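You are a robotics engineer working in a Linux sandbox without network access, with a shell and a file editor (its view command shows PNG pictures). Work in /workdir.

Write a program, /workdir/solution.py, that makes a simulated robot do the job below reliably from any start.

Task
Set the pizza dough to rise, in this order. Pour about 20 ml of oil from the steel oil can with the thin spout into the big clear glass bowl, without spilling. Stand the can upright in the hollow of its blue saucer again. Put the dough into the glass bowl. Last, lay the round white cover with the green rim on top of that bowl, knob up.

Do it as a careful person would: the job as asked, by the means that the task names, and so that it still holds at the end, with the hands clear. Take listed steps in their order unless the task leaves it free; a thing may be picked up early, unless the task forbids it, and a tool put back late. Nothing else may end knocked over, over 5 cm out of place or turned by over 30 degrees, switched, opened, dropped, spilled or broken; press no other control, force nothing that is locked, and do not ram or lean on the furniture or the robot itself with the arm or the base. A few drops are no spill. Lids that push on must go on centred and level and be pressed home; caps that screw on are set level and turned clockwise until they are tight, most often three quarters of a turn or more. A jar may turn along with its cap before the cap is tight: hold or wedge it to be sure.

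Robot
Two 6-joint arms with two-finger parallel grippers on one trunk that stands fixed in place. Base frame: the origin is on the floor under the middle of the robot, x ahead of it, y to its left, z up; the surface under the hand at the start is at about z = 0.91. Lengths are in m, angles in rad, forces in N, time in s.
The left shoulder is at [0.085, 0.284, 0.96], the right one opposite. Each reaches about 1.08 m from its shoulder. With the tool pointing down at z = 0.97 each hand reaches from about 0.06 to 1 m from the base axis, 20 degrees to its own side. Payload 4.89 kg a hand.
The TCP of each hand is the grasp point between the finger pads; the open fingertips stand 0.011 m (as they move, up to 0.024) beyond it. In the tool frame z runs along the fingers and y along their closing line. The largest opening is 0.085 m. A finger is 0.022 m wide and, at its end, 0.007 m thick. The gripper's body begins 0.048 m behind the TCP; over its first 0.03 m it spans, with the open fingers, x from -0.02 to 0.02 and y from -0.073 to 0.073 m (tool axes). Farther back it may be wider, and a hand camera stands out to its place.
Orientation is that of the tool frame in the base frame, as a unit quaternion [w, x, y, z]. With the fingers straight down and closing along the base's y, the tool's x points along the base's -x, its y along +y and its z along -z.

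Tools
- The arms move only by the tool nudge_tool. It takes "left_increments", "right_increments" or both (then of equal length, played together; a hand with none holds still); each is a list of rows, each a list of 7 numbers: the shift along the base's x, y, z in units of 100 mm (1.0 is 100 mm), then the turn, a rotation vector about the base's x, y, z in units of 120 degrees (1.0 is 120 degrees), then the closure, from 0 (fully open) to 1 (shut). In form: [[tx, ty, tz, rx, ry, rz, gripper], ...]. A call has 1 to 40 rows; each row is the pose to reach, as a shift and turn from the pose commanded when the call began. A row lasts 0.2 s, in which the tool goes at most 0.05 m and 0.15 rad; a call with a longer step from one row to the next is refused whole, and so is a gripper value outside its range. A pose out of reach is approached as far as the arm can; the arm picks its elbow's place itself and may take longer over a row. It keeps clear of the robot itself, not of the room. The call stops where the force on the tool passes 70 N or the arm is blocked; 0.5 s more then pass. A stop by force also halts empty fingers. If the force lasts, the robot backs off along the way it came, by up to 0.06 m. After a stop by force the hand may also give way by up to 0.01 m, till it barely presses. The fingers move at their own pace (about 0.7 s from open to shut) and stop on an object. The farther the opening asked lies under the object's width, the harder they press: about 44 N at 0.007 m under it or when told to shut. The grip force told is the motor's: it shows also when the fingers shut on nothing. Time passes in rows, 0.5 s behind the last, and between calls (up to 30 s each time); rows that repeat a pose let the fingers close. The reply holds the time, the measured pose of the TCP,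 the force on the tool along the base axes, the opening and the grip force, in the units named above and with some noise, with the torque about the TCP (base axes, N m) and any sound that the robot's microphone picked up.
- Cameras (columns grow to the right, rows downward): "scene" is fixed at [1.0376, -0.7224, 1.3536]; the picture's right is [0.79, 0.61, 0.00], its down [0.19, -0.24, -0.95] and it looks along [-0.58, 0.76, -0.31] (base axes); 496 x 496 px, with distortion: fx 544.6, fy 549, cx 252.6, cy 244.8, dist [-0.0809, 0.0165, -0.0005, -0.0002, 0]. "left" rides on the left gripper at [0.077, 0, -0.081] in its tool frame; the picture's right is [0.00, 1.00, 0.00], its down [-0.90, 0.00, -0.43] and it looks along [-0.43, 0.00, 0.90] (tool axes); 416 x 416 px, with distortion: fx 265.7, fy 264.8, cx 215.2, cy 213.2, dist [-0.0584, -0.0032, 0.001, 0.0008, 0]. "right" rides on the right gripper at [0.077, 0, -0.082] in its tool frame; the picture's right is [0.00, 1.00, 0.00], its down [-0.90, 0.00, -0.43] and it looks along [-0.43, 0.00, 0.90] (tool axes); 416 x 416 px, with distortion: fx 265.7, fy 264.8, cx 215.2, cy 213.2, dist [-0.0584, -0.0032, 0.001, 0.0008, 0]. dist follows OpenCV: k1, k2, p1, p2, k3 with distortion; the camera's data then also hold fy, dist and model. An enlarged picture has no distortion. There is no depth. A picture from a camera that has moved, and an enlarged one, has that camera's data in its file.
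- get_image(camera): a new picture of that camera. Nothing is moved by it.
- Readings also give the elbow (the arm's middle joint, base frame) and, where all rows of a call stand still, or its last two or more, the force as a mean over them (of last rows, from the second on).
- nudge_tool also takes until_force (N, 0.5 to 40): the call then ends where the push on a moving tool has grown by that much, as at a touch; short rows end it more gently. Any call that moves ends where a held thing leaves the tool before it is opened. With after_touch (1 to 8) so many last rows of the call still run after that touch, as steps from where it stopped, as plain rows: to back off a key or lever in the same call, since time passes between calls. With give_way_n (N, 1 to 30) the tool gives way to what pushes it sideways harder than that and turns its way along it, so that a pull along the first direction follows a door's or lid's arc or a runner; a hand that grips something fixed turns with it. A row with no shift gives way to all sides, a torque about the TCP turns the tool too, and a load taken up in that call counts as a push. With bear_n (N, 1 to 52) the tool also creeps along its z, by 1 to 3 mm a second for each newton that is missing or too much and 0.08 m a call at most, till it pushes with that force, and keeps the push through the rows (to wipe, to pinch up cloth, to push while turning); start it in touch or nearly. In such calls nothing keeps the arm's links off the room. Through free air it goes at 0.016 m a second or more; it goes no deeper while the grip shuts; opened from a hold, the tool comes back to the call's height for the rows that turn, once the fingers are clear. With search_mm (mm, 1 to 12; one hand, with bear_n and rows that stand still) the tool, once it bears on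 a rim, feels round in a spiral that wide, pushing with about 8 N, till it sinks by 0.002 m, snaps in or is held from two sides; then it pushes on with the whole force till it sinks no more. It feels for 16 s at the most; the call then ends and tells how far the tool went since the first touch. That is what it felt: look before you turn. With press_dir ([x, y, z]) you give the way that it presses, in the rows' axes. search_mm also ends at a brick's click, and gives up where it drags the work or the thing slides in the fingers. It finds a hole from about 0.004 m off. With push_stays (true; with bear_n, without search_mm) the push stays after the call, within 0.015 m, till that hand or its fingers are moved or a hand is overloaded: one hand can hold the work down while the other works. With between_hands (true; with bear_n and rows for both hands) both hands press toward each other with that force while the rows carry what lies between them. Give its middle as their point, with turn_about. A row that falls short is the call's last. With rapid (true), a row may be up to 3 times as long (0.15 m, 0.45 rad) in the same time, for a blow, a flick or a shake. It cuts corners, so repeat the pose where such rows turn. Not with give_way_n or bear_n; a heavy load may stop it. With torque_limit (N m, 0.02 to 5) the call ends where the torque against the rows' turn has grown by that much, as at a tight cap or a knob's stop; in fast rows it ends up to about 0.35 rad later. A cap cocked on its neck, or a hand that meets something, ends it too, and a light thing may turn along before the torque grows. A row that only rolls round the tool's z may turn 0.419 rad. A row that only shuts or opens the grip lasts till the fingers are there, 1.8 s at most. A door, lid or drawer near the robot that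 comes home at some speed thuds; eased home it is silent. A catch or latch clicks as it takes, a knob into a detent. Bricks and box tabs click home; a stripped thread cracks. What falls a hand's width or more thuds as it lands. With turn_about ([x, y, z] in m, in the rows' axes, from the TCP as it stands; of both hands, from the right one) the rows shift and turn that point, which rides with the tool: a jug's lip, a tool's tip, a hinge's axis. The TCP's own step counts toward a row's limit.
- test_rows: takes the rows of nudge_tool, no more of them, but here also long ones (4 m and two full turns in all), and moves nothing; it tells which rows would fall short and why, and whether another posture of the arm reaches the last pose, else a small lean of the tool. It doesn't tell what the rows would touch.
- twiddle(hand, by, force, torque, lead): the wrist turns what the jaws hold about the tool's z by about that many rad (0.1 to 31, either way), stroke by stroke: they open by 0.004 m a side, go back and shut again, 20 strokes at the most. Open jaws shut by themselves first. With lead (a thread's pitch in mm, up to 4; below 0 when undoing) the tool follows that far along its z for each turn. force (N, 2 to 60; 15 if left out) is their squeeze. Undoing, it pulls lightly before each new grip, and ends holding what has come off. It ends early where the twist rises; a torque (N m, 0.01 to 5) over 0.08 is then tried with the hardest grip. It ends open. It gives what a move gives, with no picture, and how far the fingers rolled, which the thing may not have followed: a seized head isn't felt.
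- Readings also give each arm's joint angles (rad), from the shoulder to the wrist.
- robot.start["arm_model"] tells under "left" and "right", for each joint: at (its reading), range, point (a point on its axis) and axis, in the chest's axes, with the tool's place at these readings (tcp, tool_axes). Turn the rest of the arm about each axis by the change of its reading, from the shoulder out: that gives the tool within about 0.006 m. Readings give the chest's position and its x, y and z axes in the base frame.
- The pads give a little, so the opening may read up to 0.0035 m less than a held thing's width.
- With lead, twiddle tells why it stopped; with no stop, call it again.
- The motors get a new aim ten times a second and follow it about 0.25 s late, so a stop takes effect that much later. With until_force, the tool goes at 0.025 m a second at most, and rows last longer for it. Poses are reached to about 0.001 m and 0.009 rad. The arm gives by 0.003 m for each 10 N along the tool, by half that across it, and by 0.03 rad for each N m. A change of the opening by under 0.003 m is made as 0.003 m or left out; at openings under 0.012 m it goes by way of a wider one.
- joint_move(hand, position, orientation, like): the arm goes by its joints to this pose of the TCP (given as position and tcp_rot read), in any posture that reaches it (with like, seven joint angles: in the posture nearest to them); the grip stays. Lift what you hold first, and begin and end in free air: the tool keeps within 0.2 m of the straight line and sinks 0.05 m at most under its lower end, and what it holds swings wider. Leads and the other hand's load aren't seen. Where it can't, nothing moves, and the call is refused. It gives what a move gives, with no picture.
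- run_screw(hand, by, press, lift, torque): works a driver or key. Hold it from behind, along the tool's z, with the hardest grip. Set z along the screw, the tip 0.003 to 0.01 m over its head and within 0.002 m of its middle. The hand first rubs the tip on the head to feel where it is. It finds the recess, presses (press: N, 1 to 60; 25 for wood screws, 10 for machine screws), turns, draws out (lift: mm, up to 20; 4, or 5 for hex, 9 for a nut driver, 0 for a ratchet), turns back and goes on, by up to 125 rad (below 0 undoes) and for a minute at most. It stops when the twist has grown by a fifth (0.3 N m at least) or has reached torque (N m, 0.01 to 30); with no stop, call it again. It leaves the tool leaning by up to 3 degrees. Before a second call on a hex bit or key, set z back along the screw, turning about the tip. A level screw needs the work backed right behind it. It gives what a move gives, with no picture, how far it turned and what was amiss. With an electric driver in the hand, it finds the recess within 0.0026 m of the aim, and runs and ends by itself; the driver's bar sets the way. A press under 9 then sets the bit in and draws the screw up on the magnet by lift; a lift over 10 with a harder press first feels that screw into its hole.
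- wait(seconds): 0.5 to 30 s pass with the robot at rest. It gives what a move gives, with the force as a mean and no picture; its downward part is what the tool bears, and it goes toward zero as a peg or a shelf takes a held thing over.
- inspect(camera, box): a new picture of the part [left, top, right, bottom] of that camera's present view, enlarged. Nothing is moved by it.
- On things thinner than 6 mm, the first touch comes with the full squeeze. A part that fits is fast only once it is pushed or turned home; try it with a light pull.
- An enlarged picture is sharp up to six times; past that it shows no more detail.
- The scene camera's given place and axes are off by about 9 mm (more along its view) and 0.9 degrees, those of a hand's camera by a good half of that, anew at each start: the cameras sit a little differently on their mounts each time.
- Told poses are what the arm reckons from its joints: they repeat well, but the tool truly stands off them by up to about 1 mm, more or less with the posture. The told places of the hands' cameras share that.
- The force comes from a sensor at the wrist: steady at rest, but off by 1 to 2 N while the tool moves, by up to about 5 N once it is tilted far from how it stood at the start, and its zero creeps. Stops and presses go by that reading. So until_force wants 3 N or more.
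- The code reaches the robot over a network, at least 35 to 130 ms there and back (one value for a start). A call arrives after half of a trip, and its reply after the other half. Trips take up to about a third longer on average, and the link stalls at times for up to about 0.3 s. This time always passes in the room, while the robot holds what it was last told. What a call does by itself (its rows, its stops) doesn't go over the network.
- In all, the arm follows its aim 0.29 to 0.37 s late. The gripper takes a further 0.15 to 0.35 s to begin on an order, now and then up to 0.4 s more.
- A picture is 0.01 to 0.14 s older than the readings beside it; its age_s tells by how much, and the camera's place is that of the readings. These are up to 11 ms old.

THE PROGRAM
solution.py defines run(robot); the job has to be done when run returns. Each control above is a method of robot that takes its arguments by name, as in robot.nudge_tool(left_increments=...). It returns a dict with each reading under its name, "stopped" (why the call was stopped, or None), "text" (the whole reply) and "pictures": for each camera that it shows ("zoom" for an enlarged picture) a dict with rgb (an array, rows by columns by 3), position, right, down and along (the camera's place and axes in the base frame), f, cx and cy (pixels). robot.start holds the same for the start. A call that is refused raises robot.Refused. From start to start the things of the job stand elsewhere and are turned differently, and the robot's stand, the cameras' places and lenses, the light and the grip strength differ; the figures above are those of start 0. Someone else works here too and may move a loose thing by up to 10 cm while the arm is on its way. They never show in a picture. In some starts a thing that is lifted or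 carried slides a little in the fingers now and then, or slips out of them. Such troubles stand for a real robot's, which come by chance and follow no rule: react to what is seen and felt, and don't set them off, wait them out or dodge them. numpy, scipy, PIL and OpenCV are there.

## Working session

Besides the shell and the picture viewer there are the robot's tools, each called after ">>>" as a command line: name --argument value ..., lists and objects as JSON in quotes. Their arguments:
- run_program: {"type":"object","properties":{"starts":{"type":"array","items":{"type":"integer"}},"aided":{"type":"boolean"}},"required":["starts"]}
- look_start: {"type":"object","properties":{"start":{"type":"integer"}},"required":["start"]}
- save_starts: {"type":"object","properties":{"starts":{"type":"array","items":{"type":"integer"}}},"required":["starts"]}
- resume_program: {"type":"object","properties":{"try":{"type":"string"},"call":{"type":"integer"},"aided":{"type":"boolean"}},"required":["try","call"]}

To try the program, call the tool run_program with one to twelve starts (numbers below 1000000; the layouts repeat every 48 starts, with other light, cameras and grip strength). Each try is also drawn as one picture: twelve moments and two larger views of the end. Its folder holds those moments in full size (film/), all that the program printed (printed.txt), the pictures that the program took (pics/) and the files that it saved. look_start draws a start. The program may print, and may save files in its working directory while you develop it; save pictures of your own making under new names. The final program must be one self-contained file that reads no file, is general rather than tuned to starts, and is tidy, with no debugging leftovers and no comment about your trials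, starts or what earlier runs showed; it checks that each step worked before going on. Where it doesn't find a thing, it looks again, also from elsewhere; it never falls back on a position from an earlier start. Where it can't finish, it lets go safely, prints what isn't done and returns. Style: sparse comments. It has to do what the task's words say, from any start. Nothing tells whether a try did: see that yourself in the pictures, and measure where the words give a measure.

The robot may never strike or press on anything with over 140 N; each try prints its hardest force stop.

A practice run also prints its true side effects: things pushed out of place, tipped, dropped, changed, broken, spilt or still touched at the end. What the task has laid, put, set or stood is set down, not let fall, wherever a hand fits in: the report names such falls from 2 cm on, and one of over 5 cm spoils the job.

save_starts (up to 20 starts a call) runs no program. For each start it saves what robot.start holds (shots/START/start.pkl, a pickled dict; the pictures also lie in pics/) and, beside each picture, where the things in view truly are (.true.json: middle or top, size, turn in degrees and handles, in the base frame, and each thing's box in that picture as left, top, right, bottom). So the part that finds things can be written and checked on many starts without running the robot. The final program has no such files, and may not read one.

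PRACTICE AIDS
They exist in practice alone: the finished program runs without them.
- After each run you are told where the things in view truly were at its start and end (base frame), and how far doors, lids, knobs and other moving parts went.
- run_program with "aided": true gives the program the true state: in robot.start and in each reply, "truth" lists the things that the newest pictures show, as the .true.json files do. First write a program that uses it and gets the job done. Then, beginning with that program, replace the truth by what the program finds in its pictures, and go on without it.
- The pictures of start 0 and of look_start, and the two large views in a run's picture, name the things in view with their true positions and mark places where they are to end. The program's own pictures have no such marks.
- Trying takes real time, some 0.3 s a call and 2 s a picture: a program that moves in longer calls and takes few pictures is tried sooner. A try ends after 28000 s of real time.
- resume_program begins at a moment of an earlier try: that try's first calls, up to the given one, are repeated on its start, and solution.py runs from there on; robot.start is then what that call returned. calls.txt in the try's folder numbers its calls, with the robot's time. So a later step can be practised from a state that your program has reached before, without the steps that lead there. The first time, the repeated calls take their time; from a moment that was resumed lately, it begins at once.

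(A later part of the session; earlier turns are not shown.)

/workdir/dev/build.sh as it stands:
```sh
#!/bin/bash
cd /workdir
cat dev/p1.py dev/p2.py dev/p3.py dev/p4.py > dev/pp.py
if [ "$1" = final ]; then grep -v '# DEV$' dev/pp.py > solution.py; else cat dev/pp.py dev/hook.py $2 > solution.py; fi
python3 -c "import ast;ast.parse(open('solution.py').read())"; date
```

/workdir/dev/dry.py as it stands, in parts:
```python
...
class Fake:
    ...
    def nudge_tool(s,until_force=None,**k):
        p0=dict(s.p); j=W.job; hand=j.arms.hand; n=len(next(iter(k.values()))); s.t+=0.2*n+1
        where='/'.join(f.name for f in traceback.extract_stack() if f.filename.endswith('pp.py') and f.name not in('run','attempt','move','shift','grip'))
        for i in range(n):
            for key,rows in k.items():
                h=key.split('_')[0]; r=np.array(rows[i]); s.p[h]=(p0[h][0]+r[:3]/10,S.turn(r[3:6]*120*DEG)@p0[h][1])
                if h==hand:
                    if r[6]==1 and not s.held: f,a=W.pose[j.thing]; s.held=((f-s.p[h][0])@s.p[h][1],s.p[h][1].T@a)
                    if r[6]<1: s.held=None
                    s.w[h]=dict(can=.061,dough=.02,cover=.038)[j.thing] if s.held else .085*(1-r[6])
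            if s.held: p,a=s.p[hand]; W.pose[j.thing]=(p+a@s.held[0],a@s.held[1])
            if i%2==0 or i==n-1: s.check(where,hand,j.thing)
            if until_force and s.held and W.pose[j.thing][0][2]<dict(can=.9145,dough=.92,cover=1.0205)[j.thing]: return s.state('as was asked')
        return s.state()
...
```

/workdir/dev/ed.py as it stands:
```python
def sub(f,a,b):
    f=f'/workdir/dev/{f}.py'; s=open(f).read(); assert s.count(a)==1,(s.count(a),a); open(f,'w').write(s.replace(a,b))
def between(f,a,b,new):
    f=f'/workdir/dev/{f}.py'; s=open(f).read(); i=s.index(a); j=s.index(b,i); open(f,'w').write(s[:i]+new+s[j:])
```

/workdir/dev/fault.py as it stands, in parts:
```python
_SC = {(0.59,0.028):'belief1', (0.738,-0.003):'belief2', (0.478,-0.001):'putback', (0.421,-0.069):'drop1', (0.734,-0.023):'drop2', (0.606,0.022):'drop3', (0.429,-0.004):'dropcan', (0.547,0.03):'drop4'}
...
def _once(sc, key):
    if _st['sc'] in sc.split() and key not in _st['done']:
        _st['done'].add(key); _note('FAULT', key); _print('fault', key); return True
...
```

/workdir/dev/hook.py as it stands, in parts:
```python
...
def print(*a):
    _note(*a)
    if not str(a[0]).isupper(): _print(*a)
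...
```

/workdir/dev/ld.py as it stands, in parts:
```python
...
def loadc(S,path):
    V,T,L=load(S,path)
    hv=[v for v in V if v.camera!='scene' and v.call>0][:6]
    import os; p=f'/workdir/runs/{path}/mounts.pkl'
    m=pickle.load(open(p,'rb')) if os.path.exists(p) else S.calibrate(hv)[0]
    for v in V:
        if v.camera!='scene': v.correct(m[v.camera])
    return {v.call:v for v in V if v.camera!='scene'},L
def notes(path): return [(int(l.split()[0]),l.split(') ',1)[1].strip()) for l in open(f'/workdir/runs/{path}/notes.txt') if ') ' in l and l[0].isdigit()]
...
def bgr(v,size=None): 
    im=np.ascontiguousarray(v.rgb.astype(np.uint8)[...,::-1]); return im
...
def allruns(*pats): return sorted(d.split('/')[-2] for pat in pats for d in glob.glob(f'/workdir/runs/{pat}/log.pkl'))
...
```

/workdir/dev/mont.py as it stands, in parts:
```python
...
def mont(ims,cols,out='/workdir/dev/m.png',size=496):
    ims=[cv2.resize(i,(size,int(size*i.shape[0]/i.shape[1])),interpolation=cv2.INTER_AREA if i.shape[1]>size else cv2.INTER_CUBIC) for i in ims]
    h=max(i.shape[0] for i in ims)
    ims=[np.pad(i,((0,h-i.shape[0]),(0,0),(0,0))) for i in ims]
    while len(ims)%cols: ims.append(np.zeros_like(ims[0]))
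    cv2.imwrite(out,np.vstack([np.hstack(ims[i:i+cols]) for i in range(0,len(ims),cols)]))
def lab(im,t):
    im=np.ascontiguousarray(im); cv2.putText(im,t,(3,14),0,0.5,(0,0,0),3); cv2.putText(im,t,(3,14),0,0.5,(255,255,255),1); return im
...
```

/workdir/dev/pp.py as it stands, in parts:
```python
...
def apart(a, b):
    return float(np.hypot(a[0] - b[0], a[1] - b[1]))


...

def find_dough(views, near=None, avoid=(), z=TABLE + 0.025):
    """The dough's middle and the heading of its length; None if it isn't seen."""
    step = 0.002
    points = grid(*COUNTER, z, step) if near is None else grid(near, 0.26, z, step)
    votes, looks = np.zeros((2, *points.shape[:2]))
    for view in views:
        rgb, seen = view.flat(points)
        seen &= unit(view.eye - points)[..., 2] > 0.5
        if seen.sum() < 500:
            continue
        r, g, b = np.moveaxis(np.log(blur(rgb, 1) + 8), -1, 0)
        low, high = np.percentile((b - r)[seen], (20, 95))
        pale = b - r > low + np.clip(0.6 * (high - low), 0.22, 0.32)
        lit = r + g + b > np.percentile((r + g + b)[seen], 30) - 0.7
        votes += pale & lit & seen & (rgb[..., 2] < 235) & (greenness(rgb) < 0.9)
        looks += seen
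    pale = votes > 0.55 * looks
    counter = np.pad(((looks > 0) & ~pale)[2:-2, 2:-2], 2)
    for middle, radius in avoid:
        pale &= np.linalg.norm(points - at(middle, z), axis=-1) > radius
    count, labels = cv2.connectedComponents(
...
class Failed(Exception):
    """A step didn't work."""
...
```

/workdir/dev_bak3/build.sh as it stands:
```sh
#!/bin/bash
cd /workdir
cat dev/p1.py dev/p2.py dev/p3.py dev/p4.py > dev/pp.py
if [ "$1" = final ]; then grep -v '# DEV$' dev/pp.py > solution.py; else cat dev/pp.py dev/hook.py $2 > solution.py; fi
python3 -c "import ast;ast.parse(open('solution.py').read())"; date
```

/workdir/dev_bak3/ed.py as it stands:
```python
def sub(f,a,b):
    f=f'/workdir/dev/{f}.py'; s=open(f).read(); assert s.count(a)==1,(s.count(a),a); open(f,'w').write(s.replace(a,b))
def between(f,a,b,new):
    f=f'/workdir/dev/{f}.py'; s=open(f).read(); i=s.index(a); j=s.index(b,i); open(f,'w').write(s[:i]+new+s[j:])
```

View /workdir/dev/m.png

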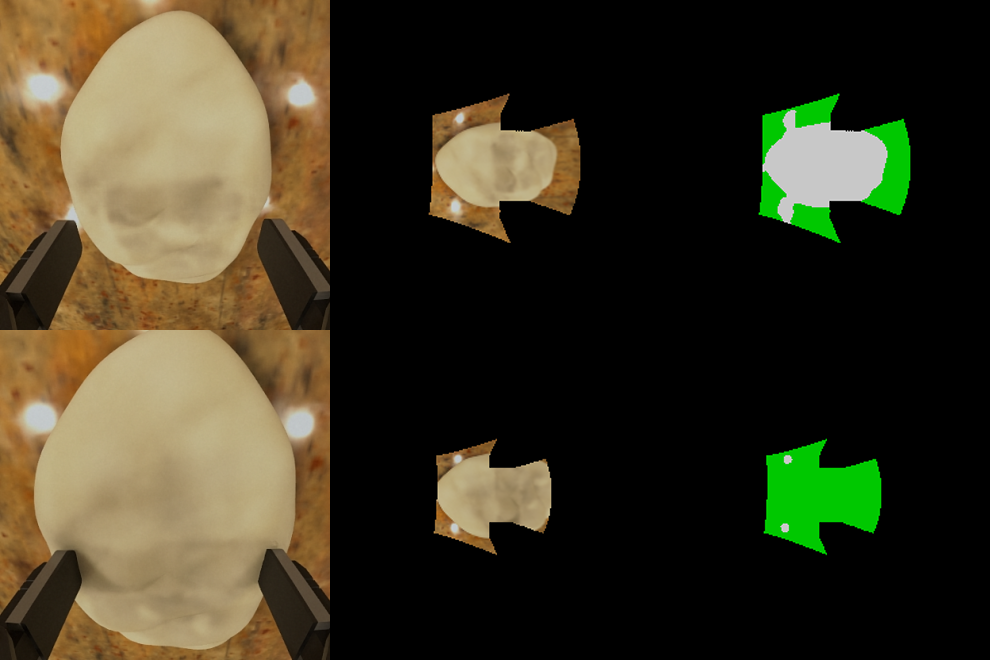

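```bash
cd /workdir/dev; python3 - <<'E'
from ed import *
sub('p2','''        low, high = np.percentile((b - r)[seen], (20, 95))
''','''        close = seen.sum() * step ** 2 < 0.03  # then little of the counter shows
        low, high = np.percentile((b - r)[seen], (6 if close else 20, 95))
''')
E
./build.sh; cat > e19.py <<'E'
from ld import *
import pp as S
for r in allruns('016_start15*','018_*','020_*'):
    V,L=loadc(S,r); N=notes(r); d=[c for c,t in N if t.startswith('DOUGH')][0]
    C=[(c,t) for c,t in N if t.startswith('find_dough') and c<d][-3:]
    m=np.array(eval(C[0][1][11:C[0][1].index(']')+1]))
    print(r,[(lambda f:f and round(1000*S.apart(f[0],m),1))(S.find_dough([V[c]],m)) for c,t in C])
E
python3 e19.py; cat fault.py
```

```text
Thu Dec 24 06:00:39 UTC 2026
016_start150 [0.1, 1.3, 2.6]
016_start153 [0.1, 1.0, 1.7]
016_start154 [0.1, 1.7, 2.3]
016_start156 [0.2, 1.6, 2.9]
016_start157 [0.1, 1.0, 2.3]
016_start158 [0.2, 2.7, 3.5]
016_start159 [0.2, 0.4, 1.9]
018_start24 [0.4, 1.0, 2.0]
018_start27 [0.2, 1.3, 2.5]
018_start29 [0.1, 1.8, 0.9]
018_start30 [0.1, 0.5, 2.0]
020_start22 [0.2, 2.0, 2.7]
020_start25 [0.3, 1.9, 2.2]
020_start30 [0.2, 0.4, 2.1]
020_start31 [0.2, 0.2, 0.8]

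_SC = {(0.59,0.028):'belief1', (0.738,-0.003):'belief2', (0.478,-0.001):'putback', (0.421,-0.069):'drop1', (0.734,-0.023):'drop2', (0.606,0.022):'drop3', (0.429,-0.004):'dropcan', (0.547,0.03):'drop4'}
_st = {'done': set()}
def _once(sc, key):
    if _st['sc'] in sc.split() and key not in _st['done']:
        _st['done'].add(key); _note('FAULT', key); _print('fault', key); return True
def _pre(cls, name, f):
    g = getattr(cls, name)
    def h(self, *a, **k):
        f(self, *a, **k); return g(self, *a, **k)
    setattr(cls, name, h)
def _init(self, robot):
    b = [t for t in robot.start['truth'] if t['name'] == 'glass mixing bowl'][0]['centre']
    _st['sc'] = _SC[min(_SC, key=lambda k: apart(k, b))]; _st['job'] = self
_pre(Job, '__init__', _init)
def _oil(s):
    if _once('belief1', 'beliefs'):
        s.saucer = s.saucer + [0.05, 0.06, 0]; s.bowl = s.bowl + [-0.07, -0.04, 0]; s.dough = s.dough[0] + [0.06, 0.05, 0], s.dough[1] + 0.4
    if _once('belief2', 'beliefs'):
        s.saucer = s.saucer + [-0.09, 0.03, 0]; s.bowl = s.bowl + [0.0, -0.09, 0]; s.dough = s.dough[0] + [-0.02, -0.09, 0], s.dough[1]
_pre(Job, 'oil_bowl', _oil)
def _dough(s):
    if _once('belief2', 'bowl at dough'): s.bowl = s.bowl + [-0.08, 0.03, 0]
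    if _once('belief1', 'bowl at dough'): s.bowl = s.bowl + [0.05, -0.08, 0]
_pre(Job, 'place_dough', _dough)
def _cover(s):
    if _once('belief2', 'bowl at cover'): s.bowl = s.bowl + [-0.06, -0.06, 0]
    if _once('belief1', 'bowl at cover'): s.bowl = s.bowl + [-0.08, 0.05, 0]
_pre(Job, 'place_cover', _cover)
def _sd(s, *a):
    if s.thing == 'can' and _once('putback', 'can'): raise Failed('test')
_pre(Job, 'set_down', _sd)
def _sb(s):
    if _once('putback', 'dough'): raise Failed('test')
_pre(Job, 'see_bowl', _sb)
def _stl(s, *a):
    if s.thing == 'cover' and _once('putback', 'cover'): raise Failed('test')
_pre(Job, 'still_there', _stl)
_pg = puddle_gain
def puddle_gain(*a):
    g = _pg(*a)
    return -9 if g > 7 and _once('drop2', 'pour cut') else g
def _nudge(rec, **k):
    f = _Rec.__getattr__(rec, 'nudge_tool'); j = _st.get('job'); h = j and j.arms.working
    if h and j.home and h + '_increments' in k:
        rows = k[h + '_increments']
        for i, r in enumerate(rows):
            p = j.arms.aim[h][0] + np.array(r[:3]) / 10; d = apart(p, j.bowl)
            if (j.thing == 'dough' and (p[2] > 1.0 and _once('drop1', 'dough low') or p[2] > 1.13 and _once('drop2', 'dough high') or d < 0.24 and _once('drop3', 'dough near'))
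                or j.thing == 'cover' and (d < 0.2 and _once('drop1', 'cover 20') or d < 0.16 and _once('drop3', 'cover 16') or d < 0.24 and _once('drop2', 'cover 24') or d < 0.09 and _once('drop4', 'cover 9'))
                or j.thing == 'can' and p[2] > 1.12 and _once('dropcan', 'can')):
                f(**{h + '_increments': rows[:i + 1]}); f(**{h + '_increments': [[0] * 7] * 6})
                o = f(**{h + '_increments': [[0] * 6 + [1]] * 2}); o['stopped'] = 'the held thing left the tool'; return o
    return f(**k)
_Rec.nudge_tool = _nudge
```

```bash
cd /workdir/dev; python3 - <<'E'
from ed import *
between('fault','_SC = ','_st = ',"_SC = {(0.761,0.11):'belief1', (0.558,0.067):'putback', (0.59,0.028):'lean', (0.734,-0.023):'drop2'}\n")
sub('fault',"_st['sc'] = _SC[min(_SC, key=lambda k: apart(k, b))]","_st['sc'] = ([v for k, v in _SC.items() if apart(k, b) < 0.004] + ['none'])[0]")
sub('fault','j.arms.working','j.arms.hand')
sub('fault',"    if s.thing == 'can' and _once('putback', 'can'): raise Failed('test')\n","""    if s.thing == 'can' and _once('putback', 'can'): raise Failed('test')
    if s.thing == 'can' and _once('lean', 'can'): s.home = s.home[0] + [0.012, -0.018, 0.01], s.home[1]; raise Failed('test')
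""")
E
./build.sh dev/fault.py
```

```text
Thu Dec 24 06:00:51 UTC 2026
```

>>> run_program --starts '[73,79,144,60]' --aided true

```text
start 73: the program ran to its end; ended at 494 s after 250 calls; force stops 0; side effects: none; picture: runs/021_start73/film.png
truly, at the start (base frame, m): steel oil can middle [0.637, -0.173, 0.998], turned 66.0 degrees; glass mixing bowl middle [0.558, 0.067, 0.965], turned 177.0 degrees; saucer top [0.635, -0.178, 0.914], turned 90.0 degrees; pizza dough middle [0.732, 0.371, 0.933]; round bowl cover middle [0.95, -0.382, 0.929], turned 171.0 degrees; glass bowl rim top [0.558, 0.067, 1.02], turned 177.0 degrees; oil can lid middle [0.635, -0.178, 1.094], turned to -0.0 degrees (shut 0.0, open 105.0); silicone basting brush middle [0.511, -0.155, 0.916], turned 50.0 degrees; steel mixer bowl middle [0.461, -0.444, 0.994], turned 98.0 degrees; brush bristles middle [0.567, -0.089, 0.916], turned to 1.7 degrees (shut -60.0, open 60.0); blue saucer middle [0.635, -0.178, 0.92], turned 90.0 degrees
truly, at the end (base frame, m): steel oil can middle [0.638, -0.177, 1.0], turned 95.0 degrees; glass mixing bowl middle [0.558, 0.067, 0.965], turned 177.0 degrees; pizza dough middle [0.557, 0.065, 0.953]; round bowl cover middle [0.558, 0.066, 1.039], turned 157.0 degrees; glass bowl rim top [0.558, 0.067, 1.02], turned 177.0 degrees; oil can lid middle [0.632, -0.179, 1.096], turned to -0.0 degrees (shut 0.0, open 105.0); brush bristles middle [0.567, -0.089, 0.916], turned to 1.7 degrees (shut -60.0, open 60.0); silicone basting brush middle [0.511, -0.155, 0.916], turned 50.0 degrees; blue saucer middle [0.637, -0.182, 0.92], turned 93.0 degrees
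truly, parts that move: oil can lid turns from 0 (shut) to 105 (open) degrees: -0 at the start, -0 to -0 on the way, -0 at the end; brush bristles turns from -60 (shut) to 60 (open) degrees: 1.7 at the start, 1.7 to 1.7 on the way, 1.7 at the end; island left drawer slides from 0 (shut) to 420 (open) mm: 0 at the start, 0 to 0 on the way, 0 at the end; island middle top drawer slides from 0 (shut) to 420 (open) mm: 0 at the start, 0 to 0 on the way, 0 at the end
Trouble with the can: stopped in row 6 (right hand): the held thing left the tool; the commanded pose is now the measured one
Trouble with the can: it is not to be seen standing
Trouble with the can: it is not to be seen standing
Trouble with the can: it is not to be seen standing
Trouble with the can: it is not to be seen standing
About 20 ml of oil are in the bowl.
The dough is set to rise.

start 79: the program ran to its end; ended at 195 s after 140 calls; force stops 0; side effects: none; picture: runs/021_start79/film.png
truly, at the start (base frame, m): steel oil can middle [0.637, -0.173, 0.998], turned 66.0 degrees; glass mixing bowl middle [0.761, 0.11, 0.965], turned -4.0 degrees; saucer top [0.635, -0.178, 0.914], turned 90.0 degrees; pizza dough middle [0.732, 0.371, 0.933]; round bowl cover middle [0.837, -0.43, 0.929], turned 86.0 degrees; glass bowl rim top [0.761, 0.11, 1.02], turned -4.0 degrees; oil can lid middle [0.635, -0.178, 1.094], turned to -0.0 degrees (shut 0.0, open 105.0); steel mixer bowl middle [0.461, -0.444, 0.994], turned 98.0 degrees; silicone basting brush middle [0.511, -0.155, 0.916], turned 50.0 degrees; brush bristles middle [0.567, -0.089, 0.916], turned to 1.7 degrees (shut -60.0, open 60.0); blue saucer middle [0.635, -0.178, 0.92], turned 90.0 degrees
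truly, at the end (base frame, m): steel oil can middle [0.637, -0.174, 0.998], turned 66.0 degrees; glass mixing bowl middle [0.761, 0.11, 0.965], turned -4.0 degrees; saucer top [0.635, -0.178, 0.914], turned 90.0 degrees; pizza dough middle [0.766, 0.109, 0.953]; round bowl cover middle [0.759, 0.11, 1.039], turned 176.0 degrees; glass bowl rim top [0.761, 0.11, 1.02], turned -4.0 degrees; oil can lid middle [0.635, -0.179, 1.094], turned to -0.0 degrees (shut 0.0, open 105.0); brush bristles middle [0.567, -0.089, 0.916], turned to 1.7 degrees (shut -60.0, open 60.0); blue saucer middle [0.635, -0.178, 0.92], turned 90.0 degrees; silicone basting brush middle [0.511, -0.155, 0.916], turned 50.0 degrees
truly, parts that move: oil can lid turns from 0 (shut) to 105 (open) degrees: -0 at the start, -0 to -0 on the way, -0 at the end; brush bristles turns from -60 (shut) to 60 (open) degrees: 1.7 at the start, 1.7 to 1.7 on the way, 1.7 at the end
About 19 ml of oil are in the bowl.
The dough is set to rise.

start 144: the program ran to its end; ended at 162 s after 130 calls; force stops 0; side effects: none; picture: runs/021_start144/film.png
truly, at the start (base frame, m): steel oil can middle [0.663, 0.273, 0.998], turned -114.0 degrees; glass mixing bowl middle [0.59, 0.028, 0.965], turned -3.0 degrees; saucer top [0.665, 0.278, 0.914], turned -90.0 degrees; pizza dough middle [0.568, -0.271, 0.933]; round bowl cover middle [0.389, 0.422, 0.929], turned -81.0 degrees; glass bowl rim top [0.59, 0.028, 1.02], turned -3.0 degrees; oil can lid middle [0.665, 0.278, 1.094], turned to -0.0 degrees (shut 0.0, open 105.0)
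truly, at the end (base frame, m): steel oil can middle [0.663, 0.273, 0.998], turned -114.0 degrees; glass mixing bowl middle [0.59, 0.028, 0.965], turned -3.0 degrees; round bowl cover middle [0.59, 0.027, 1.039], turned -140.0 degrees; glass bowl rim top [0.59, 0.028, 1.02], turned -3.0 degrees; oil can lid middle [0.665, 0.278, 1.094], turned to -0.0 degrees (shut 0.0, open 105.0); brush bristles middle [0.733, 0.189, 0.916], turned to 1.7 degrees (shut -60.0, open 60.0); blue saucer middle [0.665, 0.278, 0.92], turned -90.0 degrees; silicone basting brush middle [0.79, 0.255, 0.916], turned -131.0 degrees
truly, parts that move: oil can lid turns from 0 (shut) to 105 (open) degrees: -0 at the start, -0 to -0 on the way, -0 at the end; brush bristles turns from -60 (shut) to 60 (open) degrees: 1.7 at the start, 1.7 to 1.7 on the way, 1.7 at the end
About 19 ml of oil are in the bowl.
The dough is set to rise.

start 60: the program ran to its end; ended at 166 s after 132 calls; force stops 0; side effects: none; picture: runs/021_start60/film.png
truly, at the start (base frame, m): steel oil can middle [0.613, 0.273, 0.998], turned -114.0 degrees; glass mixing bowl middle [0.734, -0.023, 0.965], turned -171.0 degrees; saucer top [0.615, 0.278, 0.914], turned -90.0 degrees; pizza dough middle [0.518, -0.271, 0.933]; round bowl cover middle [0.323, 0.188, 0.929], turned 83.0 degrees; glass bowl rim top [0.734, -0.023, 1.02], turned -171.0 degrees; oil can lid middle [0.615, 0.278, 1.094], turned to -0.0 degrees (shut 0.0, open 105.0)
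truly, at the end (base frame, m): steel oil can middle [0.612, 0.273, 0.998], turned -116.0 degrees; glass mixing bowl middle [0.734, -0.023, 0.965], turned -171.0 degrees; saucer top [0.615, 0.278, 0.914], turned -90.0 degrees; round bowl cover middle [0.733, -0.023, 1.039], turned 8.0 degrees; glass bowl rim top [0.734, -0.023, 1.02], turned -171.0 degrees; oil can lid middle [0.615, 0.278, 1.094], turned to -0.0 degrees (shut 0.0, open 105.0); brush bristles middle [0.683, 0.189, 0.916], turned to 1.7 degrees (shut -60.0, open 60.0); silicone basting brush middle [0.74, 0.255, 0.916], turned -131.0 degrees; blue saucer middle [0.615, 0.278, 0.92], turned -90.0 degrees
truly, parts that move: oil can lid turns from 0 (shut) to 105 (open) degrees: -0 at the start, -0 to -0 on the way, -0 at the end; brush bristles turns from -60 (shut) to 60 (open) degrees: 1.7 at the start, 1.7 to 1.7 on the way, 1.7 at the end
About 21 ml of oil are in the bowl.
The dough is set to rise.
```

```bash
cd /workdir; grep -v -E "POUR|find_round (BOWL|COVER|\[)|find_dough" runs/021_start73/notes.txt | cut -c1-110 | head -120; cat dev/tr.py
```

```text
8 8.4 (30) find_round SAUCER [0.635, -0.178, 0.91] 0.298
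8 8.4 (40) loose [0.9325, -0.372, 0.9288] yaw 0.1 tilt 2.9 0.451
11 23.5 (64) standing [0.6356, -0.178, 0.914] yaw 66.0 tilt 0.0 0.187
13 28.3 (73) standing [0.6344, -0.1774, 0.914] yaw 66.0 tilt 0.0 0.310
16 30.9 (84) loose [0.6377, -0.1803, 0.9134] yaw 65.4 tilt 0.6 0.257
19 38.5 (118) STOP stopped in row 6 (right hand): the held thing left the tool; the commanded pose is now the
19 38.5 (118) TEXT heard: click
19 38.5 (118) Trouble with the can: stopped in row 6 (right hand): the held thing left the tool; the commanded
31 56.4 (176) find_round SAUCER [0.637, -0.182, 0.91] 0.278
34 65.2 (201) standing [0.6386, -0.1752, 0.914] yaw -82.0 tilt 0.0 0.109
34 65.2 (204) standing [0.638, -0.1764, 0.914] yaw 93.0 tilt 0.0 0.113
37 73.8 (226) standing [0.6384, -0.1748, 0.914] yaw -82.0 tilt 0.0 0.111
37 73.8 (229) standing [0.638, -0.1764, 0.914] yaw 93.0 tilt 0.0 0.118
40 83.2 (259) standing [0.636, -0.1694, 0.914] yaw -86.0 tilt 0.0 0.117
40 83.2 (263) standing [0.636, -0.1698, 0.914] yaw -86.0 tilt 0.0 0.117
43 93.3 (296) standing [0.641, -0.1746, 0.914] yaw 98.0 tilt 0.0 0.108
43 93.3 (301) standing [0.6406, -0.1742, 0.914] yaw 97.0 tilt 0.0 0.108
43 93.3 (306) Trouble with the can: it is not to be seen standing
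54 118.1 (367) find_round SAUCER [0.637, -0.182, 0.91] 0.276
57 128.2 (393) standing [0.6376, -0.1774, 0.914] yaw 93.0 tilt 0.0 0.111
57 128.2 (397) standing [0.6374, -0.177, 0.914] yaw 93.0 tilt 0.0 0.110
60 139.2 (421) standing [0.6396, -0.1682, 0.914] yaw -80.0 tilt 0.0 0.113
60 139.2 (426) standing [0.638, -0.177, 0.914] yaw 94.0 tilt 0.0 0.108
63 150.9 (451) standing [0.6378, -0.1694, 0.914] yaw -84.0 tilt 0.0 0.118
63 150.9 (456) standing [0.6378, -0.1692, 0.914] yaw -84.0 tilt 0.0 0.119
66 163.2 (483) standing [0.6378, -0.1738, 0.914] yaw 98.0 tilt 0.0 0.110
66 163.2 (487) standing [0.637, -0.1752, 0.914] yaw 101.0 tilt 0.0 0.111
66 163.2 (491) Trouble with the can: it is not to be seen standing
77 187.7 (543) find_round SAUCER [0.637, -0.183, 0.91] 0.274
80 198.4 (570) standing [0.6384, -0.1754, 0.914] yaw -82.0 tilt 0.0 0.109
80 198.4 (575) standing [0.6374, -0.1764, 0.914] yaw 92.0 tilt 0.0 0.116
83 209.3 (600) standing [0.6408, -0.1736, 0.914] yaw -80.0 tilt 0.0 0.109
83 209.3 (605) standing [0.6406, -0.1732, 0.914] yaw -80.0 tilt 0.0 0.109
86 220.8 (631) standing [0.6376, -0.1726, 0.914] yaw -82.0 tilt 0.0 0.118
86 220.8 (636) standing [0.6364, -0.1716, 0.914] yaw 97.0 tilt 0.0 0.121
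89 232.9 (663) standing [0.6378, -0.1752, 0.914] yaw 98.0 tilt 0.0 0.111
89 232.9 (667) standing [0.6394, -0.1734, 0.914] yaw 97.0 tilt 0.0 0.111
89 232.9 (670) Trouble with the can: it is not to be seen standing
100 256.5 (721) find_round SAUCER [0.637, -0.182, 0.91] 0.277
103 266.9 (745) standing [0.6382, -0.178, 0.914] yaw 94.0 tilt 0.0 0.113
103 266.9 (749) standing [0.6386, -0.178, 0.914] yaw 94.0 tilt 0.0 0.113
106 277.4 (770) standing [0.639, -0.1694, 0.914] yaw 97.0 tilt 0.0 0.112
106 277.4 (775) standing [0.638, -0.1764, 0.914] yaw 93.0 tilt 0.0 0.109
109 288.4 (799) standing [0.6376, -0.172, 0.914] yaw -82.0 tilt 0.0 0.120
109 288.4 (804) standing [0.6378, -0.1716, 0.914] yaw -82.0 tilt 0.0 0.121
112 300.5 (828) standing [0.6396, -0.1714, 0.914] yaw 96.0 tilt 0.0 0.109
112 300.5 (833) standing [0.6394, -0.171, 0.914] yaw 96.0 tilt 0.0 0.109
112 300.5 (837) Trouble with the can: it is not to be seen standing
123 324.5 (887) find_round SAUCER [0.637, -0.182, 0.91] 0.273
126 334.4 (909) standing [0.6378, -0.176, 0.914] yaw 102.0 tilt 0.0 0.117
126 334.4 (913) standing [0.6374, -0.1764, 0.914] yaw 94.0 tilt 0.0 0.114
131 349.8 (949) loose [0.6346, -0.1984, 0.9204] yaw 89.2 tilt 10.5 0.247
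136 358.8 (977) loose [0.6355, -0.1977, 1.0858] yaw 91.1 tilt 2.0 0.308
141 363.7 (997) loose [0.6235, -0.0259, 1.0695] yaw 126.4 tilt 2.3 0.272
180 390.1 (1142) FINAL 20.323 20.403
181 392.3 (1149) About 20 ml of oil are in the bowl.
183 392.3 (1155) loose [0.622, -0.0248, 1.0706] yaw 125.6 tilt 0.5 0.259
185 397.5 (1173) find_round SAUCER [0.637, -0.183, 0.91] 0.467
186 397.5 (1175) find_round SAUCER [0.638, -0.183, 0.91] 0.449
188 397.5 (1180) loose [0.6364, -0.1823, 1.0746] yaw 93.9 tilt 0.2 0.307
190 402.8 (1196) find_round SAUCER [0.637, -0.176, 0.91] 0.377
190 402.8 (1196) find_round SAUCER [0.638, -0.176, 0.91] 0.394
192 402.8 (1202) loose [0.6364, -0.1826, 0.9516] yaw 93.4 tilt 0.3 0.296
194 409.6 (1222) STOP stopped in row 9 (right hand): the force on the tool changed by as much as was asked; th
196 409.6 (1228) loose [0.6428, -0.1836, 0.9173] yaw 94.2 tilt 3.4 0.236
201 418.6 (1254) standing [0.635, -0.1812, 0.914] yaw 99.0 tilt 0.0 0.166
212 437.5 (1329) DOUGH 0.016 -7.700
218 447.3 (1405) STOP stopped in row 8 (left hand): the force on the tool changed by as much as was asked; the
227 459.9 (1473) loose [0.9514, -0.3834, 0.9084] yaw 0.0 tilt 0.8 0.845
232 467.6 (1491) loose [0.9507, -0.3842, 0.9416] yaw 0.2 tilt 2.8 0.455
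237 471.1 (1505) loose [0.9534, -0.3838, 1.0579] yaw 0.1 tilt 0.5 0.490
242 482.2 (1537) loose [0.5587, 0.0633, 1.0625] yaw -14.8 tilt 2.6 0.598
244 488.2 (1552) STOP stopped in row 12 (right hand): the force on the tool changed by as much as was asked; t
246 488.2 (1555) loose [0.5591, 0.0647, 1.0214] yaw -15.0 tilt 0.5 0.591
250 494.1 (1584) The dough is set to rise.
250 494.1 (1584) END
import sys,pickle; sys.path.insert(0,'/workdir/dev')
import numpy as np
L=pickle.load(open(f'/workdir/runs/{sys.argv[1]}/log.pkl','rb')); a,b=int(sys.argv[2]),int(sys.argv[3]); h=sys.argv[4]; names=sys.argv[5:]
for i in range(a,min(b+1,len(L))):
    n,k,o=L[i]
    s=f"{i} {n[:5]} "
    if 'clock' in o: s+=f"{o['clock']} r{len(k.get(h+'_increments',[]))} {o[h+'_position']} F{o[h+'_ft_force']} T{o[h+'_wrist_torque']} w{o[h+'_grip_width']} g{o[h+'_finger_force']}"
    for t in o.get('truth',[]):
        if any(x in t['name'] for x in names): s+=f" | {t['name'][-8:]} {t.get('centre')} {t.get('yaw','')} {t.get('tilt','')}"
    print(s)
```

```bash
cd /workdir; python3 dev/tr.py 021_start73 14 24 right "can" "blue" | cut -c1-250;  python3 dev/tr.py 021_start73 124 136 right "can" "blue" | cut -c1-250; python3 dev/tr.py 021_start73 189 201 right "can" "blue" | cut -c1-250; cd dev; cat > e20.py <<'E'
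from ld import *
import pp as S
V,L=loadc(S,'021_start73')
mont([lab(bgr(V[c]),str(c)) for c in (33,34,131,192,196,201)],3,size=400)
E
python3 e20.py
```

```text
14 nudge 30.9 r9 [0.6307, -0.1757, 1.0292] F[0.0, 2.7, 0.1] T[-0.1, 0.04, -0.11] w0.0792 g0.1 |  oil can [0.637, -0.173, 0.998] 66.0 0 |  can lid [0.635, -0.178, 1.094]   | e saucer [0.635, -0.178, 0.92] 90.0 0
15 get_i  |  oil can [0.637, -0.173, 0.998] 66.0 0 |  can lid [0.635, -0.178, 1.094]   | e saucer [0.635, -0.178, 0.92] 90.0 0
16 inspe  |  oil can [0.637, -0.173, 0.998] 66.0 0 |  can lid [0.635, -0.178, 1.094]   | e saucer [0.635, -0.178, 0.92] 90.0 0
17 nudge 35.2 r2 [0.6312, -0.1755, 1.0292] F[-0.3, 2.2, 0.1] T[-0.07, 0.01, -0.09] w0.0616 g29.9 |  oil can [0.637, -0.173, 0.998] 66.0 0 |  can lid [0.635, -0.178, 1.094]   | e saucer [0.635, -0.178, 0.92] 90.0 0
18 nudge 36.7 r4 [0.6308, -0.1752, 1.0584] F[0.2, 2.6, -4.2] T[-0.09, 0.05, -0.12] w0.0616 g29.6 |  oil can [0.637, -0.173, 1.028] 66.0 0 |  can lid [0.635, -0.178, 1.124]   | e saucer [0.635, -0.178, 0.92] 90.0 0
19 nudge 38.5 r8 [0.6311, -0.1755, 1.1713] F[1.0, 2.5, 0.3] T[-0.07, 0.12, -0.18] w0.026 g1.5 |  oil can [0.637, -0.179, 1.002] 90.0 11 |  can lid [0.639, -0.166, 1.097]   | e saucer [0.637, -0.182, 0.92] 93.0 0
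20 nudge 39.6 r2 [0.6311, -0.1755, 1.1713] F[0.4, 2.3, 0.7] T[-0.02, 0.13, -0.11] w0.0 g24.2 |  oil can [0.637, -0.179, 1.002] 90.0 11 |  can lid [0.638, -0.166, 1.097]   | e saucer [0.637, -0.182, 0.92] 93.0 0
21 nudge 41.5 r2 [0.631, -0.1755, 1.1713] F[0.6, 2.3, 0.6] T[-0.03, 0.14, -0.14] w0.0787 g0.0 |  oil can [0.637, -0.179, 1.002] 90.0 11 |  can lid [0.638, -0.166, 1.097]   | e saucer [0.637, -0.182, 0.92] 93.0 0
22 nudge 43.5 r7 [0.5689, -0.1391, 1.1958] F[0.3, 1.9, -0.2] T[-0.1, 0.05, -0.05] w0.0787 g0.0 |  oil can [0.637, -0.179, 1.002] 90.0 11 |  can lid [0.638, -0.166, 1.097]   | e saucer [0.637, -0.182, 0.92] 93.0 0
23 nudge 46.0 r9 [0.5359, -0.1198, 1.3464] F[0.5, 0.4, -0.3] T[-0.04, 0.08, 0.01] w0.0787 g0.1 |  oil can [0.637, -0.179, 1.002] 90.0 11 |  can lid [0.638, -0.166, 1.097]   | e saucer [0.637, -0.182, 0.92] 93.0 0
24 get_i  |  oil can [0.637, -0.179, 1.002] 90.0 11 |  can lid [0.638, -0.166, 1.097]   | e saucer [0.637, -0.182, 0.92] 93.0 0
124 nudge 334.4 r11 [0.5471, -0.2146, 1.2446] F[0.6, 1.3, -0.1] T[-0.16, 0.08, 0.0] w0.0792 g0.0 |  oil can [0.637, -0.179, 1.002] 90.0 11 |  can lid [0.638, -0.166, 1.097]   | e saucer [0.637, -0.182, 0.92] 93.0 0
125 get_i  |  oil can [0.637, -0.179, 1.002] 90.0 11 |  can lid [0.638, -0.166, 1.097]   | e saucer [0.637, -0.182, 0.92] 93.0 0
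126 inspe  |  oil can [0.637, -0.179, 1.002] 90.0 11 |  can lid [0.638, -0.166, 1.097]   | e saucer [0.637, -0.182, 0.92] 93.0 0
127 nudge 347.3 r14 [0.5658, -0.162, 1.0622] F[0.4, 2.5, 0.4] T[-0.16, 0.1, -0.1] w0.0792 g0.1 |  oil can [0.637, -0.179, 1.002] 90.0 11 |  can lid [0.638, -0.166, 1.097]   | e saucer [0.637, -0.182, 0.92] 93.0 0
128 get_i  |  oil can [0.637, -0.179, 1.002] 90.0 11 |  can lid [0.638, -0.166, 1.097]   | e saucer [0.637, -0.182, 0.92] 93.0 0
129 nudge 349.8 r9 [0.6331, -0.176, 1.0383] F[0.4, 3.9, -0.2] T[-0.21, 0.03, -0.31] w0.0792 g0.2 |  oil can [0.637, -0.179, 1.002] 90.0 11 |  can lid [0.638, -0.166, 1.097]   | e saucer [0.637, -0.182, 0.92] 93.0 0
130 get_i  |  oil can [0.637, -0.179, 1.002] 90.0 11 |  can lid [0.638, -0.166, 1.097]   | e saucer [0.637, -0.182, 0.92] 93.0 0
131 inspe  |  oil can [0.637, -0.179, 1.002] 90.0 11 |  can lid [0.638, -0.166, 1.097]   | e saucer [0.637, -0.182, 0.92] 93.0 0
132 nudge 354.8 r2 [0.6331, -0.1759, 1.0385] F[0.5, 3.3, 0.4] T[-0.14, 0.02, -0.27] w0.0613 g29.6 |  oil can [0.637, -0.178, 1.002] 90.0 11 |  can lid [0.639, -0.165, 1.097]   | e saucer [0.637, -0.182, 0.92] 93.0 0
133 nudge 356.3 r4 [0.6331, -0.1762, 1.0681] F[0.8, 3.3, -4.0] T[-0.12, 0.1, -0.29] w0.0608 g29.7 |  oil can [0.637, -0.179, 1.031] 91.0 11 |  can lid [0.639, -0.165, 1.127]   | e saucer [0.637, -0.182, 0.92] 93.0 0
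134 nudge 358.8 r9 [0.6309, -0.2011, 1.206] F[0.1, 3.2, -4.2] T[-0.18, 0.04, -0.27] w0.0608 g29.2 |  oil can [0.635, -0.196, 1.17] 91.0 1 |  can lid [0.635, -0.203, 1.266]   | e saucer [0.637, -0.182, 0.92] 93.0 0
135 get_i  |  oil can [0.635, -0.196, 1.17] 91.0 1 |  can lid [0.635, -0.203, 1.266]   | e saucer [0.637, -0.182, 0.92] 93.0 0
136 inspe  |  oil can [0.635, -0.195, 1.17] 91.0 1 |  can lid [0.635, -0.203, 1.266]   | e saucer [0.637, -0.182, 0.92] 93.0 0
189 nudge 402.8 r8 [0.6331, -0.182, 1.0742] F[0.6, 3.8, -3.7] T[-0.22, 0.11, -0.3] w0.0605 g27.4 |  oil can [0.636, -0.177, 1.036] 94.0 1 |  can lid [0.636, -0.182, 1.132]   | e saucer [0.637, -0.182, 0.92] 93.0 0
190 inspe  |  oil can [0.636, -0.177, 1.036] 94.0 1 |  can lid [0.636, -0.182, 1.132]   | e saucer [0.637, -0.182, 0.92] 93.0 0
191 get_i  |  oil can [0.636, -0.177, 1.036] 94.0 1 |  can lid [0.636, -0.182, 1.132]   | e saucer [0.637, -0.182, 0.92] 93.0 0
192 inspe  |  oil can [0.636, -0.177, 1.036] 94.0 1 |  can lid [0.636, -0.182, 1.132]   | e saucer [0.637, -0.182, 0.92] 93.0 0
193 nudge 407.4 r5 [0.6333, -0.1814, 1.0509] F[0.7, 3.8, -3.1] T[-0.2, 0.2, -0.32] w0.0605 g27.9 |  oil can [0.638, -0.177, 1.009] 95.0 4 |  can lid [0.633, -0.18, 1.105]   | e saucer [0.637, -0.182, 0.92] 93.0 0
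194 nudge 409.6 r22 [0.6331, -0.1812, 1.0429] F[-0.1, 4.0, -2.6] T[-0.16, 0.19, -0.29] w0.0605 g27.2 |  oil can [0.638, -0.177, 1.0] 95.0 4 |  can lid [0.632, -0.18, 1.096]   | e saucer [0.637, -0.182, 0.92] 93.0 0
195 get_i  |  oil can [0.638, -0.177, 1.0] 95.0 4 |  can lid [0.632, -0.18, 1.096]   | e saucer [0.637, -0.182, 0.92] 93.0 0
196 inspe  |  oil can [0.638, -0.177, 1.001] 95.0 4 |  can lid [0.632, -0.18, 1.096]   | e saucer [0.637, -0.182, 0.92] 93.0 0
197 nudge 414.0 r2 [0.6333, -0.1813, 1.0432] F[0.4, 3.7, 0.5] T[-0.2, 0.11, -0.3] w0.0787 g0.0 |  oil can [0.638, -0.177, 1.0] 95.0 4 |  can lid [0.632, -0.179, 1.096]   | e saucer [0.637, -0.182, 0.92] 93.0 0
198 nudge 416.1 r7 [0.5616, -0.1712, 1.0676] F[1.3, 2.9, 0.1] T[-0.22, 0.19, -0.18] w0.0787 g0.0 |  oil can [0.638, -0.177, 1.0] 95.0 4 |  can lid [0.632, -0.179, 1.096]   | e saucer [0.637, -0.182, 0.92] 93.0 0
199 nudge 418.6 r9 [0.5245, -0.1653, 1.2178] F[0.4, 0.9, -0.8] T[-0.11, 0.03, 0.0] w0.0787 g0.0 |  oil can [0.638, -0.177, 1.0] 95.0 4 |  can lid [0.632, -0.179, 1.096]   | e saucer [0.637, -0.182, 0.92] 93.0 0
200 get_i  |  oil can [0.638, -0.177, 1.0] 95.0 4 |  can lid [0.632, -0.179, 1.096]   | e saucer [0.637, -0.182, 0.92] 93.0 0
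201 inspe  |  oil can [0.638, -0.177, 1.0] 95.0 4 |  can lid [0.632, -0.179, 1.096]   | e saucer [0.637, -0.182, 0.92] 93.0 0
```

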